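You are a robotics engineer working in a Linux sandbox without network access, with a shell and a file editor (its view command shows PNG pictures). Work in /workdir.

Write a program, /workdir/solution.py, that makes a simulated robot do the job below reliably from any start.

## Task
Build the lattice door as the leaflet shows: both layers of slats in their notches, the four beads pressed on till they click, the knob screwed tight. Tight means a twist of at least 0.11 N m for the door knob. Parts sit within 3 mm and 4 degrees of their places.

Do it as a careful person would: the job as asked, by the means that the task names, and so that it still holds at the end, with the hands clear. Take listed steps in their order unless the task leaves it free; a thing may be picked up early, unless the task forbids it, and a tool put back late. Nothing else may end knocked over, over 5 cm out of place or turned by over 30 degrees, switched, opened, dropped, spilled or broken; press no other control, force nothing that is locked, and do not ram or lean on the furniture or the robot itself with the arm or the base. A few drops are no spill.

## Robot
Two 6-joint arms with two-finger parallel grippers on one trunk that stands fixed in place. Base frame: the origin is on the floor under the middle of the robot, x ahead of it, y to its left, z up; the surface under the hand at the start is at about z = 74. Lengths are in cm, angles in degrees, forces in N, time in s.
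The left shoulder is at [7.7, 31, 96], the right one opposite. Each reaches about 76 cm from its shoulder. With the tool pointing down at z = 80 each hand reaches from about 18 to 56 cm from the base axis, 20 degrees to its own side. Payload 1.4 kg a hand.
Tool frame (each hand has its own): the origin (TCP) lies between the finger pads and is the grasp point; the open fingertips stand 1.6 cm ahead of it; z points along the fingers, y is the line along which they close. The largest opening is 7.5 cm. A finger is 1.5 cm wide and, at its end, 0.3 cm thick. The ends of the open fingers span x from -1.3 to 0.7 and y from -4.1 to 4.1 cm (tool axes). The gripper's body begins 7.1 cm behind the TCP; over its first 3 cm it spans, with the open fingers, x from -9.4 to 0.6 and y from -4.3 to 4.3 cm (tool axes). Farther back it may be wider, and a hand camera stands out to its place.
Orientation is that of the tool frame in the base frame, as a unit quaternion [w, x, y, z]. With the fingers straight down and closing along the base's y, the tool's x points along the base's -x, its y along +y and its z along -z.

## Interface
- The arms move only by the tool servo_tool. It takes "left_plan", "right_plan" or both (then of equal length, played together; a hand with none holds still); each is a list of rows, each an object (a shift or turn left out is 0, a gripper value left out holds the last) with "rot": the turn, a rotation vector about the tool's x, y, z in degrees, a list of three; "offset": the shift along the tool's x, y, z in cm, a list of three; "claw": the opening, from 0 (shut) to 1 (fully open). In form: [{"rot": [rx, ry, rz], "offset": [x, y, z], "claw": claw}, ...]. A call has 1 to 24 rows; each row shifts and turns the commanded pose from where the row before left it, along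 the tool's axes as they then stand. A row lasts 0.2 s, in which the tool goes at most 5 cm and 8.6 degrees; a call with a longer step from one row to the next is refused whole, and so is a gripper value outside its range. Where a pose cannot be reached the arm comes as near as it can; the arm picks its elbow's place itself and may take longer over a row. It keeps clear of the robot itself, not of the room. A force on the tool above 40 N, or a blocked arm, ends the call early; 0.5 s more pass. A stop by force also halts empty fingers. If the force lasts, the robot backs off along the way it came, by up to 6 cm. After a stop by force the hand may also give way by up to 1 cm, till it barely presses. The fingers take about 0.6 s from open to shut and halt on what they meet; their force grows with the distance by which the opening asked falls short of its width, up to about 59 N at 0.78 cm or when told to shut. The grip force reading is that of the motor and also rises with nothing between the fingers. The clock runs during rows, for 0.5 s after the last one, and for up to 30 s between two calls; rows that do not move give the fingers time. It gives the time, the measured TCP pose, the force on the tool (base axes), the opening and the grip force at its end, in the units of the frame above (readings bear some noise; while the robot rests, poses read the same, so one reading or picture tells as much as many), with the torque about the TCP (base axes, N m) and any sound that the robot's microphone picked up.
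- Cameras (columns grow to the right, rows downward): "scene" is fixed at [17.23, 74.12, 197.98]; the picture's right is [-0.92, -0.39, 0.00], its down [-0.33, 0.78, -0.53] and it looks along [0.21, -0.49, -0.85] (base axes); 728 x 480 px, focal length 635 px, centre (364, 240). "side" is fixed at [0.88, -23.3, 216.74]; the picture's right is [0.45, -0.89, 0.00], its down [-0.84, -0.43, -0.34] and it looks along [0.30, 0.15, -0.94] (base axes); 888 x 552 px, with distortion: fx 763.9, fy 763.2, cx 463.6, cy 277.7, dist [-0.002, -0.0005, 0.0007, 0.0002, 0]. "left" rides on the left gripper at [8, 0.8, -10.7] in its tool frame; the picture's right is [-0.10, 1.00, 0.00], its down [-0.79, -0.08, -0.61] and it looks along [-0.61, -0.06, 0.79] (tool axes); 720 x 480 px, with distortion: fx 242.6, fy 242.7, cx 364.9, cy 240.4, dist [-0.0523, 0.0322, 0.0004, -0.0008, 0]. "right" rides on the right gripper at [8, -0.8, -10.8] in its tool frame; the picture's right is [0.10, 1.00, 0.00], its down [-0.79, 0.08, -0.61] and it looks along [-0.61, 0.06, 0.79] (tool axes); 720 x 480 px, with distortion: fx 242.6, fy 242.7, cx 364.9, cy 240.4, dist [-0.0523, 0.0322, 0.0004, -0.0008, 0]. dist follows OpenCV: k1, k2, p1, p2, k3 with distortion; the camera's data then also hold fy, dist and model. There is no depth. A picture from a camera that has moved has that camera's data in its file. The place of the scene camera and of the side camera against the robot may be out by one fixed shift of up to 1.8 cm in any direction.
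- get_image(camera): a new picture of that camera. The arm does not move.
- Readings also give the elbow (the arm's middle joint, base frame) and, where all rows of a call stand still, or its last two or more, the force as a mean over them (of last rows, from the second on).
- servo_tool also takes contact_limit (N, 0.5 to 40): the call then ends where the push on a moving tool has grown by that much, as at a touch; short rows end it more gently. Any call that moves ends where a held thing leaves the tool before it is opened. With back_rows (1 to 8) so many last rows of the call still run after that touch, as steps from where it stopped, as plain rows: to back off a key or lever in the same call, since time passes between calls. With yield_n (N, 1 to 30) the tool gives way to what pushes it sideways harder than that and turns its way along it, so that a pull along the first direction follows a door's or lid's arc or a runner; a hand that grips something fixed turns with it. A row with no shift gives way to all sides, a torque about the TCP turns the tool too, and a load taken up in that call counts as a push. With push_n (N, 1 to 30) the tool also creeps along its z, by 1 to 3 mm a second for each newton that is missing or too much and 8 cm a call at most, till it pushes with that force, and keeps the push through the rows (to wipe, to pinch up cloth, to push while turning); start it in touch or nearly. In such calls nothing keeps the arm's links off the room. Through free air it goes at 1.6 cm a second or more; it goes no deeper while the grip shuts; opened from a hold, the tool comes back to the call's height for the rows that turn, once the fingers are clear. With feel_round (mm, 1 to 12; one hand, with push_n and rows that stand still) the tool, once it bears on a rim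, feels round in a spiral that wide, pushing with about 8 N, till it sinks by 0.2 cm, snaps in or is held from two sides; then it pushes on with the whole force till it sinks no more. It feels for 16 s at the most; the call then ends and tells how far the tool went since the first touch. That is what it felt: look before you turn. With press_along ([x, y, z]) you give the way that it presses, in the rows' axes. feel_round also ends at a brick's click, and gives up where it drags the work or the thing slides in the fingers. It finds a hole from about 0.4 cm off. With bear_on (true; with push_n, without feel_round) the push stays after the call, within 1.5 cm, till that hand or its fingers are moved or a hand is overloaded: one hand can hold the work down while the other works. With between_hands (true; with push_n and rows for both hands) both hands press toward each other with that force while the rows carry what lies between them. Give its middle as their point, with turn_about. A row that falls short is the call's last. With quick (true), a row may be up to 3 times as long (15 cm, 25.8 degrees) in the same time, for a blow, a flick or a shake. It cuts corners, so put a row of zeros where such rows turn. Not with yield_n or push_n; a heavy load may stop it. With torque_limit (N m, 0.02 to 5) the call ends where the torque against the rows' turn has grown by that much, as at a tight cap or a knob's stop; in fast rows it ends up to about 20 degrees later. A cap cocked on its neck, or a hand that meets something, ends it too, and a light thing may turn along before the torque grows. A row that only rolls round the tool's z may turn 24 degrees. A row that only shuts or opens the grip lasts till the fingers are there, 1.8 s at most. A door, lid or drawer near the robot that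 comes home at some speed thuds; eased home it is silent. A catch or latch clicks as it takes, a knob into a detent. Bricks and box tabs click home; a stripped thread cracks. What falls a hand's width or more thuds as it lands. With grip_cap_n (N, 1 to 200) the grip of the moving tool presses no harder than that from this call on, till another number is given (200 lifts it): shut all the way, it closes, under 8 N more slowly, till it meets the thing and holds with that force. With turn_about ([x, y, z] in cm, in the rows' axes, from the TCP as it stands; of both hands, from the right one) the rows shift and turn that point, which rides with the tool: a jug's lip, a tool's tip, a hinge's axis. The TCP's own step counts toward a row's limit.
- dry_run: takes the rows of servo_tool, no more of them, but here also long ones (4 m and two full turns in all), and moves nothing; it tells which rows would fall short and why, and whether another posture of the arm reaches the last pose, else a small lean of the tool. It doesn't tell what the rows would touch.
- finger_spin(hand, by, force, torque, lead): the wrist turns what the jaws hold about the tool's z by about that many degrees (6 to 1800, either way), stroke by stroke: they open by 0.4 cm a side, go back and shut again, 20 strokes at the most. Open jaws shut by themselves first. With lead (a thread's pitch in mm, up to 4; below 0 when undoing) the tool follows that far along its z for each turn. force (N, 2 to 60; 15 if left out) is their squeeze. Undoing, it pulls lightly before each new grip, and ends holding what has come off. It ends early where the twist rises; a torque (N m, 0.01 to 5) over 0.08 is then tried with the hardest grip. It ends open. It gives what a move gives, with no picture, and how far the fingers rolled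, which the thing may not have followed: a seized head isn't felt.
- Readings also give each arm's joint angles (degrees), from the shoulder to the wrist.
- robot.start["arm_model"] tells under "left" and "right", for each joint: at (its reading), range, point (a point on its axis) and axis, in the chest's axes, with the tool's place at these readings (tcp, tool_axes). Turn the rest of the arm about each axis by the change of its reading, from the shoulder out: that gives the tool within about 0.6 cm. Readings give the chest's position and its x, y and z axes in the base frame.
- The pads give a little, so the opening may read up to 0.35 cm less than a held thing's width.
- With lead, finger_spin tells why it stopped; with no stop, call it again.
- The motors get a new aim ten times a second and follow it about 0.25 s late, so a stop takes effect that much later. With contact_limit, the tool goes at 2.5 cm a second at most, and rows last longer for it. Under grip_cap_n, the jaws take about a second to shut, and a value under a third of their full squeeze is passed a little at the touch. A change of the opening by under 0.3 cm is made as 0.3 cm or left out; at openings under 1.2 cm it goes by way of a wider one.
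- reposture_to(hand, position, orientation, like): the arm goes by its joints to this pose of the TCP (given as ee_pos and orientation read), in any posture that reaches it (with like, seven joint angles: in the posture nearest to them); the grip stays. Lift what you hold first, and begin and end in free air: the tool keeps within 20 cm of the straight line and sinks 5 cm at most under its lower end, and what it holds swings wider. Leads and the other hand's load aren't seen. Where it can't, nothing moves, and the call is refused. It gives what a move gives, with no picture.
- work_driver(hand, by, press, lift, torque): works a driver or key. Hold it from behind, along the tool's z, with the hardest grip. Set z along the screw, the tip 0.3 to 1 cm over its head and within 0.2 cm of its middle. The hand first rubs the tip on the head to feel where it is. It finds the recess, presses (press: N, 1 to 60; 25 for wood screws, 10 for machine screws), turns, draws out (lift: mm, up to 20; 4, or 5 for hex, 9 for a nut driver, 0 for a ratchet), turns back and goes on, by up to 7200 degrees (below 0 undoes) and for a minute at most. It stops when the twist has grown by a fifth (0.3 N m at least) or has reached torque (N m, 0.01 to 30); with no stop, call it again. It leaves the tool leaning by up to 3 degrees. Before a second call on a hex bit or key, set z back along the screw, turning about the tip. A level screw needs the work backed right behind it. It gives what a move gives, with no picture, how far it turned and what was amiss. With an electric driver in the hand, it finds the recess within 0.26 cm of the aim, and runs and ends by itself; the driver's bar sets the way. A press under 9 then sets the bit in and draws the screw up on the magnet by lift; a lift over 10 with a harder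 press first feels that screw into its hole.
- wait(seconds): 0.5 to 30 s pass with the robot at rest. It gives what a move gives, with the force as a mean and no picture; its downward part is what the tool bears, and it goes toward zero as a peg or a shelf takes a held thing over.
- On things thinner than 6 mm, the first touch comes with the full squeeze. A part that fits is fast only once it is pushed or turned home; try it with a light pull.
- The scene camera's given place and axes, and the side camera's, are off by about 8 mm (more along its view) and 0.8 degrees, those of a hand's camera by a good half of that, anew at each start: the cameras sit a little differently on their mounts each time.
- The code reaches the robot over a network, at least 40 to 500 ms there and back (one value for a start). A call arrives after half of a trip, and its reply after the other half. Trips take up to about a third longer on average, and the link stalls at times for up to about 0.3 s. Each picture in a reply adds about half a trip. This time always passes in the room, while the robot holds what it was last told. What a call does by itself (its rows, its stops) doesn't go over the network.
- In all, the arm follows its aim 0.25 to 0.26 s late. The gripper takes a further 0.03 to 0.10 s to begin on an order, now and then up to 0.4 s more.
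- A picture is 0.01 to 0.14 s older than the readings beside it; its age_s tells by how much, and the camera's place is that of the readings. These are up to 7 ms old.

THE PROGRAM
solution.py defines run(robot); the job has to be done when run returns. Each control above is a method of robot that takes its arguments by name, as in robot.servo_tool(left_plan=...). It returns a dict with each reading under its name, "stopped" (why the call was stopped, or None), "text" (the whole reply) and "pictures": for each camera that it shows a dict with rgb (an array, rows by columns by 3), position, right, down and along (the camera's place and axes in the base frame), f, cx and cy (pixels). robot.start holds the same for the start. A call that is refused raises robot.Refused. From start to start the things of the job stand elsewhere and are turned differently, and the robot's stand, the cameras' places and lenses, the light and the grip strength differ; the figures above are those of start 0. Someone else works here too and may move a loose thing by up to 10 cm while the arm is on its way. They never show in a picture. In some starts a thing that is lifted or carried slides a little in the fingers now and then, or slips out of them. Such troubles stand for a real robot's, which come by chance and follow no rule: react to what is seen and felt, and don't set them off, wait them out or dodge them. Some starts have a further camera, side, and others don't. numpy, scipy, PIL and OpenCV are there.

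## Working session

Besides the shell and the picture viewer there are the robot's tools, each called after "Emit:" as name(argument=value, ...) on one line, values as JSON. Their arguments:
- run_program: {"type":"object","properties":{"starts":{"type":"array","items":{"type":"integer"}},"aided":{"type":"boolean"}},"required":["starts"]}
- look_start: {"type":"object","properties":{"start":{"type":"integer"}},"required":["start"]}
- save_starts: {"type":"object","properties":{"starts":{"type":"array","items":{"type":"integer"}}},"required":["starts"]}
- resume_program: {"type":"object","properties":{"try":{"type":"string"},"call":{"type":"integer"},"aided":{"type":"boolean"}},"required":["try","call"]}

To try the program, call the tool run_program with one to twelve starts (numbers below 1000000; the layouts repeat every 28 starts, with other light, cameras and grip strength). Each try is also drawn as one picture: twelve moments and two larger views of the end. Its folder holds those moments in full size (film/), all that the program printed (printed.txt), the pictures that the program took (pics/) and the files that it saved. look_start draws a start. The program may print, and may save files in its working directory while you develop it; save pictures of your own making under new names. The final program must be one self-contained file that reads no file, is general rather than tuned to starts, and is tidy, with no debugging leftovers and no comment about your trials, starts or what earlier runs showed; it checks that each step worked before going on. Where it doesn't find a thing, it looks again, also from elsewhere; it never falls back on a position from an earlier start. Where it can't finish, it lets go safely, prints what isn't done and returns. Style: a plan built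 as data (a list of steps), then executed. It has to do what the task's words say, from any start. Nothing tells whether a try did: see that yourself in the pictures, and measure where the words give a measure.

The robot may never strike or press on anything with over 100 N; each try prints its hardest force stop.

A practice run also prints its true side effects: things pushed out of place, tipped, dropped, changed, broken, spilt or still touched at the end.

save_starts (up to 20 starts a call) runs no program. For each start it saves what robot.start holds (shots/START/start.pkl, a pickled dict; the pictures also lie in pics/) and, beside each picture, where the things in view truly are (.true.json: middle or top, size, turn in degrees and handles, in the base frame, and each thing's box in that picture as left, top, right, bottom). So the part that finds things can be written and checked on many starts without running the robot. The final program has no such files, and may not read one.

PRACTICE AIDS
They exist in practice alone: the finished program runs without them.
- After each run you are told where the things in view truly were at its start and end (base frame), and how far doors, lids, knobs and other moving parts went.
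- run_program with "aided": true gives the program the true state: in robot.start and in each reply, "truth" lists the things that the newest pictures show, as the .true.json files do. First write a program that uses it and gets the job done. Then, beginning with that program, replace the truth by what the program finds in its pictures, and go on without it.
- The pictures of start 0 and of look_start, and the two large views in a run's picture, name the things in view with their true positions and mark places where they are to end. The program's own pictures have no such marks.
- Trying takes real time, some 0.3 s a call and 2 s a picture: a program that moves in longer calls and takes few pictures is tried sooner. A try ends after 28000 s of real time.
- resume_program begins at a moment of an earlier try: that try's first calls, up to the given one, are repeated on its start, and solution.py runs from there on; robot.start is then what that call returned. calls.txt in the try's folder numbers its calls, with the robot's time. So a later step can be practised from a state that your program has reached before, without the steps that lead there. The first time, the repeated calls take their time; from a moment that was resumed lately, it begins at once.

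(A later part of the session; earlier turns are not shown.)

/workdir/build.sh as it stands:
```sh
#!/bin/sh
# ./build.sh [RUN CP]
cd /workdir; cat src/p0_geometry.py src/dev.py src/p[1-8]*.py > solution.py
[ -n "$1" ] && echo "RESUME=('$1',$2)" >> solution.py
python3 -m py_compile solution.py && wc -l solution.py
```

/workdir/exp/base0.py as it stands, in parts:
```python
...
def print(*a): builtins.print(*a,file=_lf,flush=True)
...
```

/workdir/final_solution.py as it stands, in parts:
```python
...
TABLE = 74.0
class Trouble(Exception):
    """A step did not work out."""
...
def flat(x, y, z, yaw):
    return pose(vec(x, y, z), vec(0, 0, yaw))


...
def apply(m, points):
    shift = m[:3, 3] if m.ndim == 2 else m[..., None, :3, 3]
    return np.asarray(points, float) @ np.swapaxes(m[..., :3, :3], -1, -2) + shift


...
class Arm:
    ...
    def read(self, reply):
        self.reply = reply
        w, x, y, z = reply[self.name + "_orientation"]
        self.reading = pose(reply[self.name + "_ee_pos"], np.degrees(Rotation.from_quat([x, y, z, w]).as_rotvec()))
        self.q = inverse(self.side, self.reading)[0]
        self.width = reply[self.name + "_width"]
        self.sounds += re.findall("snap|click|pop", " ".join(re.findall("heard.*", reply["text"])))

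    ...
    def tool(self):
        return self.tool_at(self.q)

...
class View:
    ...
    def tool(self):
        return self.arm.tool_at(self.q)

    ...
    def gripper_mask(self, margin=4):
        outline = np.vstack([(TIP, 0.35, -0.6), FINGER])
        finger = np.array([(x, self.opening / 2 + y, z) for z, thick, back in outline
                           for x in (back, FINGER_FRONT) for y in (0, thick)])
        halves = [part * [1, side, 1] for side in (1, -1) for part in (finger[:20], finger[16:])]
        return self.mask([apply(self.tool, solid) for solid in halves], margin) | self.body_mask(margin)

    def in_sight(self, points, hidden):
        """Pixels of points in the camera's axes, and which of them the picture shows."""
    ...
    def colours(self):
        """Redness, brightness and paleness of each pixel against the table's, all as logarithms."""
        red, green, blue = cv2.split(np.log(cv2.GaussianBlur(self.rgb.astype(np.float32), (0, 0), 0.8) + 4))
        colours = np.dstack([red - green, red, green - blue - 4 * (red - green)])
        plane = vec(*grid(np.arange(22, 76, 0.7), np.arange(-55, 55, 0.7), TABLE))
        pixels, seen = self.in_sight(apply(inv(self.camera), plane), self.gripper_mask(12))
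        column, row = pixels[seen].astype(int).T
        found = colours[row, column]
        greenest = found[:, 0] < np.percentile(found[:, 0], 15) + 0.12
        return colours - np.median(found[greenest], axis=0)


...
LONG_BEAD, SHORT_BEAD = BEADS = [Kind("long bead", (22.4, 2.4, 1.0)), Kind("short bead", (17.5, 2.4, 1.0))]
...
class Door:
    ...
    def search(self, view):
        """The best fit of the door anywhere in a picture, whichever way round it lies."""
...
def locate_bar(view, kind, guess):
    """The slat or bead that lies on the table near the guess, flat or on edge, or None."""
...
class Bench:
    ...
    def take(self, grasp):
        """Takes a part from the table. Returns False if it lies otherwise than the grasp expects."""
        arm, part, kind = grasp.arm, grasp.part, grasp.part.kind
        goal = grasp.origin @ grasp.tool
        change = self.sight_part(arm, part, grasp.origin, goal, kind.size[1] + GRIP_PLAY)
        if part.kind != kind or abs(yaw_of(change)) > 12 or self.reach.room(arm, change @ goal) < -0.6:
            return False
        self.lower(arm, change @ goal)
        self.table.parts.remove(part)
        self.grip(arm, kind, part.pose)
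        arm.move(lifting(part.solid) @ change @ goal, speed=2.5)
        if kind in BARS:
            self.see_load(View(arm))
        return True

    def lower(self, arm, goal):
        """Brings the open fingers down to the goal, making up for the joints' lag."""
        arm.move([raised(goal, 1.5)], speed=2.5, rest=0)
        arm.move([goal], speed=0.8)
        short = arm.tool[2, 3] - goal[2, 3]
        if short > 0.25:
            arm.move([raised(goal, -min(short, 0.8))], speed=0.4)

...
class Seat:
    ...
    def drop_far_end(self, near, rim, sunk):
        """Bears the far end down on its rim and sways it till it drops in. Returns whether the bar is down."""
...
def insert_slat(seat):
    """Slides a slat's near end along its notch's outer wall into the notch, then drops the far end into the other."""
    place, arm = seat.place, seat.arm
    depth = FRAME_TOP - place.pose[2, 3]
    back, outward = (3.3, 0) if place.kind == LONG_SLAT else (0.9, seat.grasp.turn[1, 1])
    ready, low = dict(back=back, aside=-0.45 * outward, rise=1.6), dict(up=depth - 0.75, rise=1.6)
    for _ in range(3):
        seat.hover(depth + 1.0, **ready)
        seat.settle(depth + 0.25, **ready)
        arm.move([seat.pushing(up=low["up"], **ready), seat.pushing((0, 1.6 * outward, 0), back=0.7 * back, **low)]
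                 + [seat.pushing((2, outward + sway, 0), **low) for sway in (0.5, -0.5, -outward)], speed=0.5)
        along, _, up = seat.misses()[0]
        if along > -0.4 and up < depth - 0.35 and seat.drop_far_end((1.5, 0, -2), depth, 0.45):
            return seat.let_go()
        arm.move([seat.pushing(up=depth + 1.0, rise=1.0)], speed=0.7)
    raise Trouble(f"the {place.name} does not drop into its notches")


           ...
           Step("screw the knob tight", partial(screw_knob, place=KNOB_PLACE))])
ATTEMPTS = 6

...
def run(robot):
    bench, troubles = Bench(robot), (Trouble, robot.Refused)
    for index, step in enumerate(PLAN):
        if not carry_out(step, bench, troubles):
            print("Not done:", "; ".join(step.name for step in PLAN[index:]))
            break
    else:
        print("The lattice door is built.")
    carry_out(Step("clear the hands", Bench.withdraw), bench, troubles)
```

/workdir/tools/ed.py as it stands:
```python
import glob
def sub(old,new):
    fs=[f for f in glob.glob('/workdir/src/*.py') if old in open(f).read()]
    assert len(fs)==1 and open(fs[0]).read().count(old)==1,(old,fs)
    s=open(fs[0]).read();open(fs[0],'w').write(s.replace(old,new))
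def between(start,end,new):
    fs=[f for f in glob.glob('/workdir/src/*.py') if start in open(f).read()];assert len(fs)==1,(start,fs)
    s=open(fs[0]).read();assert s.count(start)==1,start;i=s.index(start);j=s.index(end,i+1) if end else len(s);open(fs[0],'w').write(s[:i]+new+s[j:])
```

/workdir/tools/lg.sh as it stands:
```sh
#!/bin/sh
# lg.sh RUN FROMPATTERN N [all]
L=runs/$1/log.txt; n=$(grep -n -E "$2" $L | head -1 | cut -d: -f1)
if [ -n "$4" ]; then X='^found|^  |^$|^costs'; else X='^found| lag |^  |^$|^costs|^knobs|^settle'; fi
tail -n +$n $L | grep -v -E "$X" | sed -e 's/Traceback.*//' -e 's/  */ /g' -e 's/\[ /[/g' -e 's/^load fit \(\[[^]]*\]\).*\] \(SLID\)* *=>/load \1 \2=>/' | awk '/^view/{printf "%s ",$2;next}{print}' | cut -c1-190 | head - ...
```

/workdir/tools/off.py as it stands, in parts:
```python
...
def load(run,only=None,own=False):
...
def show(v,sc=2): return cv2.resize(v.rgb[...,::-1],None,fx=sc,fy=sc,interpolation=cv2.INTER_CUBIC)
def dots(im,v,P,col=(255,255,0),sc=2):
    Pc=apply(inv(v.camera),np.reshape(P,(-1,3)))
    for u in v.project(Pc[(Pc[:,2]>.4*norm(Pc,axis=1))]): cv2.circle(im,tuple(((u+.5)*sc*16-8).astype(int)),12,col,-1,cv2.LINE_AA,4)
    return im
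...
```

```bash
cd /workdir; sed -n 1195,1212p runs/035_start114/log.txt | cut -c1-200 | sed 's/  */ /g'; tools/lg.sh 035_start114 'CHECKPOINT 6 ' 36; python3 - <<'EOF'
import re,glob,numpy as np
ok=[];bad=[]
for f in glob.glob('/workdir/runs/03[0-5]_start*/log.txt'):
    L=open(f).read().split('\n')
    for i,l in enumerate(L):
        if l.startswith(('bar fit','knob fit')) and L[i-1].startswith('view'):
            rows=[]
            for k in L[i+1:i+6]:
                m=re.match(r'\w+ t \d+ at \[([^\]]*)\] lag \[([^\]]*)\].* w ([\d.]+)',k)
                if not m:break
                rows.append((float(m[1].split()[2]),float(m[2].split()[2]),float(m[3])))
            if len(rows)<3:continue
            j=next((j for j in range(1,len(rows)) if rows[j][2]<rows[0][2]-.3),None)
            if j is None or j<2:continue
            goal=rows[1][0]-rows[1][1]
            (ok if rows[j][2]>1.3 else bad).append(round(rows[j-1][0]-goal,2))
print(len(ok),np.percentile(ok,[0,1,50,95,99,100]),sorted(ok)[-8:],sorted(bad))
EOF
```

```text
found short bead [63.07 42.9 ] 6.00 gain 1.02 red 1.01 free 1.00
knobs [(12.3, array([44.4 , 43.38]))]
knob fit lying knob [ -0.48 -0.01 304.29] contrast 1.64 [479, 865, 796, 794, 794, 866, 863]
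costs [0.76 3.35]
===== short bead [-10. 0.] short bead [ 42.52 -39.72] 0.69 right [ 1.86 0. 1.72 -0. 10. -0. ]
right t 1231 at [ 42.53 -37.95 82.65] lag [ 0.71 0.05 -0.08] [ 0.02 -0.19 -0.34] w 3.48 
view 187 right
bar fit [0.95, 0.35] [-0.19 0.03 0. 0. 0. -0.04]
right t 1232 at [ 42.77 -38.03 77.23] lag [0.9 0.15 0. ] [ 0.08 -0.09 -0.38] w 3.48 
right t 1233 at [ 42.72 -38.14 76.74] lag [0.86 0.04 1.02] [-0.18 -0.05 -0.46] w 3.48 
right t 1235 at [ 42.71 -38.15 76.69] lag [0.85 0.03 1.78] [-0.27 0.03 -0.52] w 3.48 
right t 1236 at [ 42.31 -38.3 76.95] lag [ 0.45 -0.12 2.03] [ 0.47 0.63 -0.31] w 1.27 stops so far: 1, the hardest at 40 N | stopped in row 1 (right hand): the force on the tool passed its limit a
right t 1236 at [ 42.32 -38.27 76.94] lag [ 0.01 0.03 -0.01] [ 0. 0. -0.] w 3.48 stops so far: 1, the hardest at 40 N
TROUBLE press on one short bead ch, place))
 ~~~~^^^^^^^^^^^^^^
 File "solution.py", line 1593, in __init__
 self.bench, self.place, self.grasp = bench, place, bench.fetch(place)
 ~~~~~~~~~~~^^^^^^^
CHECKPOINT 6 call 411 t 681.70
===== upper long slat [0. 0.] long slat [51.54 -17.3 ] 0.75 right [7.41 0. 1.72 -0. 10. -0. ]
123 bar fit [0.98, 0.36] [-0.39 0.11 0. 0. 0. -0.31]
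124 load fit 0.99 [0.07 -0.07 -0.1 ] gain -0.01
125 load fit 0.93 [0.01 0.03 0.32] gain 0.00
door fit 0.68 653 [0.22 0.01 -0.06 -0.14 -0.18 0.32]
near end [0.27 0.1 -0.05 0.3 0.02 1.21]
far on rim [0.41 0.02 -0.01 0.42 -0.1 0.61]
far swayed 2 [0.24 -0.02 0.27 0.24 -0.06 -0.05]
outlook 8.15 1.00 0.66 82.32
126 door fit 0.69 798 [-0.26 0.12 0.02 -0.19 -0.16 -0.08]
outlook 9.74 1.00 0.66 179.85
127 door fit 0.72 808 [-0.02 -0.07 0. -0.34 -0.32 0.19]
CHECK [(100, 0.37), (100, 0.27)] [0.05 0.04 0.03 0.15]
TROUBLE lay one upper long slat 
<run_path>.Trouble: the upper long slat does not lie in its notches
128 129 130 131 132 133 134 135 136 137 138 139 door search 0.88 992 [44.04 0.82 73.93] 92.28
knob fit lying knob [-0.44 0.06 -53.9 ] contrast 1.64 [464, 875, 807, 808, 810, 873, 873]
===== upper long slat [0. 0.] long slat [37.36 -47.17] 0.70 right [7.41 0. 1.72 -0. 10. -0. ]
140 bar fit [0.97, 0.37] [-0.39 -0.1 0. 0. 0. 0.26]
141 load fit 0.98 [0.04 -0.04 -0.13] gain 0.00
142 load fit 0.88 [0. 0.07 0.54] gain 0.04
door fit 0.69 650 [0.13 0.22 -0.05 -0.18 -0.19 -0.07]
near end [0.38 -0.05 -0.04 0.4 0.08 1.06]
far on rim [0.48 -0.08 -0.15 0.49 0.03 0.06]
far swayed 2 [0.35 -0.18 0. 0.35 -0.01 -0.34]
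outlook 8.12 1.00 0.66 82.58
143 door fit 0.72 786 [-0.33 0.32 -0.01 0.07 0.04 -0.14]
outlook 9.67 1.00 0.66 179.92
144 door fit 0.76 806 [-0.11 -0.14 -0.02 -0.11 -0.31 0.13]
CHECK [(100, 0.9), (100, 0.97)] [0.03 0.04 0.02 0.03]
CHECKPOINT 7 call 508 t 848.60
===== upper medium slat [-2.83 -2.83] medium slat [55.83 -28.43] 1.16 right [3.41 0. 1.72 -0. 10. -0. ]
145 bar fit [0.96, 0.4] [-0.25 0.34 0. 0. 0. -0.17]
146 load fit 0.96 [0.02 -0.04 -0.16] gain -0.23
147 load fit 0.78 [0.01 -0.01 0.06] gain 0.01
747 [-0.21   -0.1     0.15    0.28    0.3554  0.49  ] [0.36, 0.36, 0.37, 0.37, 0.37, 0.42, 0.47, 0.49] [0.06, 0.12, 0.13, 0.14, 0.15, 0.17, 0.22, 0.25, 0.33, 0.77, 0.79, 0.86, 0.97, 6.53, 7.56, 7.61, 7.64, 7.64, 7.68]
```

```bash
cd /workdir; python3 - <<'EOF'
import re,glob,numpy as np
ok=[];bad=[]
for f in glob.glob('/workdir/runs/02[6-9]_start*/log.txt')+glob.glob('/workdir/runs/03[0-5]_start*/log.txt'):
    last=None
    for l in open(f):
        if l.startswith('far swayed'):last=np.array(re.search(r'\[(.*)\]',l)[1].split(),float)
        if l.startswith('CHECK [') and last is not None:
            v=[float(x) for x in re.findall(r', ([\d.]+)\)',l)]
            (ok if min(v)>.62 else bad).append((round(max(last[2],last[5]),2),min(v),f[14:27]));last=None
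z=np.array([o[0] for o in ok]);print(len(ok),np.percentile(z,[0,5,50,90,95,99,100]));print(sorted(ok)[-8:]);print(sorted(bad));print(sorted(o[1] for o in ok)[:12])
EOF
for s in 129 111 127 112 113 114 115 116 117 118 119; do echo $s $(grep -E "^tight" runs/035_start$s/log.txt | cut -c1-40) $(grep -c "^stroke" runs/035_start$s/log.txt) strays $(grep "^sight" runs/035_start$s/log.txt | awk '$6>0.55' | wc -l); done
```

```text
431 [-0.35 -0.23 -0.09  0.03  0.08  0.18  0.31]
[(np.float64(0.16), 0.91, '032_start48/l'), (np.float64(0.17), 0.98, '035_start113/'), (np.float64(0.18), 0.9, '032_start45/l'), (np.float64(0.18), 0.9, '035_start114/'), (np.float64(0.19), 0.97, '031_start55/l'), (np.float64(0.2), 0.96, '031_start59/l'), (np.float64(0.2), 1.0, '035_start119/'), (np.float64(0.31), 0.99, '032_start44/l')]
[(np.float64(-0.4), 0.56, '029_start3/lo'), (np.float64(-0.24), 0.6, '029_start6/lo'), (np.float64(-0.18), 0.58, '028_start14/l'), (np.float64(-0.13), 0.62, '028_start14/l'), (np.float64(-0.11), 0.3, '029_start3/lo'), (np.float64(-0.08), 0.58, '029_start6/lo'), (np.float64(-0.07), 0.62, '029_start0/lo'), (np.float64(0.12), 0.22, '030_start28/l'), (np.float64(0.23), 0.27, '032_start44/l'), (np.float64(0.25), 0.25, '031_start47/l'), (np.float64(0.27), 0.27, '035_start114/'), (np.float64(0.38), 0.04, '035_start114/'), (np.float64(0.42), 0.47, '031_start47/l')]
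[0.64, 0.64, 0.65, 0.66, 0.66, 0.68, 0.68, 0.68, 0.7, 0.7, 0.7, 0.7]
129 tight [-0.03 0.16 0.3 0.39] [ -0.2 25 strays 0
111 tight [0.05 0.05 0.29 0.32] [-0.11 -0.18 24 strays 0
127 tight [0.02 0.17 0.28 0.36] [ -0.11 -0. 25 strays 0
112 tight [0.05 0.23 0.3 0.26] [ -0.13 0. 25 strays 0
113 tight [0.04 0.17 0.38 0.26] [ -0.19 0. 25 strays 0
114 tight [0.01 0.16 0.34 0.28] [ -0.17 0. 25 strays 0
115 tight [0.12 0.16 0.39 0.36] [ -0.3 0. 25 strays 0
116 tight [0. 0.11 0.26 0.33] [ -0.17 -0. 25 strays 0
117 tight [0.03 0.06 0.15 0.46] [-0.01 -0.09 24 strays 0
118 tight [0.01 0.19 0.29 0.32] [ -0.1 0. 25 strays 0
119 tight [0.04 0.19 0.28 0.52] [ -0.35 0. 25 strays 0
```

```bash
cd /workdir; cat > /tmp/e.py <<'EOF'
exec(open('/workdir/tools/ed.py').read())
sub('''np.arange(-55, 55, 0.7), TABLE))
        pixels, seen = self.in_sight(apply(inv(self.camera), plane), self.gripper_mask(12))
''','''np.arange(-83, 84, 0.7), TABLE))
        pixels, seen = self.in_sight(apply(inv(self.camera), plane), self.gripper_mask(12))
        if not seen.any():
            raise Trouble("the table is not in the picture")
        seen &= abs(plane[:, 1]) <= max(55, np.percentile(abs(plane[seen, 1]), 40))
''')
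sub('''        self.lower(arm, change @ goal)
        self.table.parts.remove(part)
''','''        self.lower(arm, change @ goal)
        if arm.tool[2, 3] > goal[2, 3] + 0.62:
            raise Trouble(f"the fingers do not come down beside the {kind.name}")
        self.table.parts.remove(part)
''')
sub("seat.drop_far_end((1.5, 0, -2), depth, 0.45)","seat.drop_far_end((1.5, 0, -2), depth, 0.25)")
sub("ATTEMPTS = 6","ATTEMPTS = 10")
sub("(Trouble, robot.Refused)\n","(Trouble, robot.Refused, LookupError, ValueError, cv2.error)\n")
EOF
python3 /tmp/e.py; ./build.sh; cat tools/off.py; tail -5 runs/035_start124/log.txt | cut -c1-200; ls runs/035_start124/pics | tail -2
```

```text
1962 solution.py
import glob,pickle,json,sys,time
for f in sorted(glob.glob('/workdir/src/p*.py')): exec(compile(open(f).read(),f,'exec'))
np.set_printoptions(precision=2,suppress=True,linewidth=220)
def trace(*a):print(*[('%.2f'%x if isinstance(x,float) else x) for x in a])
def keep(v):pass
class FakeArm(Arm):
    def __init__(s,name):
        s.name=name;s.side=1 if name=='left' else -1;s.errors=USUAL_ERRORS;s.held=None;s.caution=0
class U(pickle.Unpickler):
    def find_class(s,m,n):
        if m in('<run_path>','__main__'):return globals()[n]
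        return super().find_class(m,n)
def load(run,only=None,own=False):
    arms={h:FakeArm(h) for h in('left','right')}
    files=sorted([f for f in glob.glob(run+'/pics/*.png') if not f.split('/')[-1].startswith('000')],key=lambda f:int(f.split('/')[-1].split('_')[0]))
    n=sum(1 for l in open(run+'/log.txt') if l.startswith('view '));files=files[-n:]
    out=[];f=open(run+'/views.pkl','rb')
    for p in files:
        try:d=U(f).load()
        except EOFError:break
        if only and d['number'] not in only: continue
        v=View.__new__(View);v.__dict__.update(d);v.rgb=cv2.imread(p)[...,::-1].copy();v.file=p
        if own: v.arm=FakeArm(d['name']);v.arm.errors=d['errors']
        else: v.arm=arms[d['name']]
        out.append(v)
    return list(arms.values()),out
def things(n): return json.load(open(f'/workdir/shots/{n%28}/pics/000_scene.true.json'))['things']
def true_door(n):
    t=things(n)[0];return flat(*t['centre'][:2],74,t['yaw'])@pose((-.35,0,0))
def show(v,sc=2): return cv2.resize(v.rgb[...,::-1],None,fx=sc,fy=sc,interpolation=cv2.INTER_CUBIC)
def dots(im,v,P,col=(255,255,0),sc=2):
    Pc=apply(inv(v.camera),np.reshape(P,(-1,3)))
    for u in v.project(Pc[(Pc[:,2]>.4*norm(Pc,axis=1))]): cv2.circle(im,tuple(((u+.5)*sc*16-8).astype(int)),12,col,-1,cv2.LINE_AA,4)
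    return im
def drawfit(im,v,f,sc=2):
    P=apply(f.pose,f.points);dots(im,v,P[f.matched],(255,255,0),sc);return dots(im,v,P[~f.matched],(255,0,255),sc)
CHECKPOINT 13 call 412 t 721.20
costs [93.87  5.29]
===== short bead [-10.   0.] short bead [ 47.76 -71.78] 4.81 right [ 5.62  0.    1.72 -0.   40.   -0.  ]
right t 727 at [ 49.01 -66.34  83.41] lag [ 0.38 -0.11  0.69] [-0.39 -0.21 -0.2 ] w 3.50 
view 96 right
462_right.json
462_right.png
```

```bash
cd /workdir; cat > /tmp/t.py <<'EOF'
exec(open('/workdir/tools/off.py').read())
arms,V=load('/workdir/runs/035_start124',only=[96],own=True)
v=V[0]
p=locate_bar(v,SHORT_BEAD,flat(47.76,-71.78,TABLE,-10))
im=show(v,1)
if p: dots(im,v,p.solid,sc=1)
cv2.imwrite('/workdir/v/a.png',im)
EOF
python3 /tmp/t.py
```

```text
bar fit [0.06, -0.08] [-0.1  -0.05  0.    0.    0.    1.52]
```

View /workdir/v/a.png

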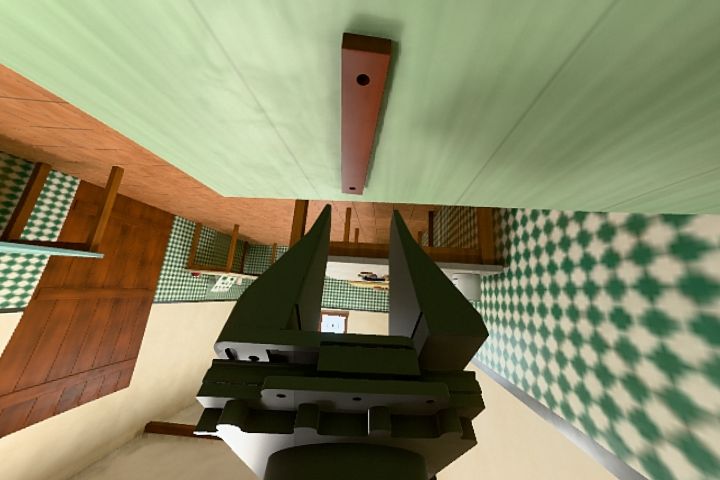

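```bash
cd /workdir; grep "^found short bead" runs/035_start124/log.txt | tail -2; sed -i 's/TABLE,-10/TABLE,100/' /tmp/t.py; python3 /tmp/t.py; sed -i 's/TABLE,100/TABLE,80/' /tmp/t.py; python3 /tmp/t.py
```

```text
found short bead [45.7  27.63] 160.50 gain 1.02 red 0.86 free 1.00
found short bead [ 47.76 -71.78] 81.00 gain 1.03 red 0.88 free 1.00
bar fit [0.85, 0.31] [ -0.13   0.38   0.     0.     0.   -19.9 ]
bar fit [0.87, 0.34] [-0.26  0.31  0.    0.    0.    0.11]
```

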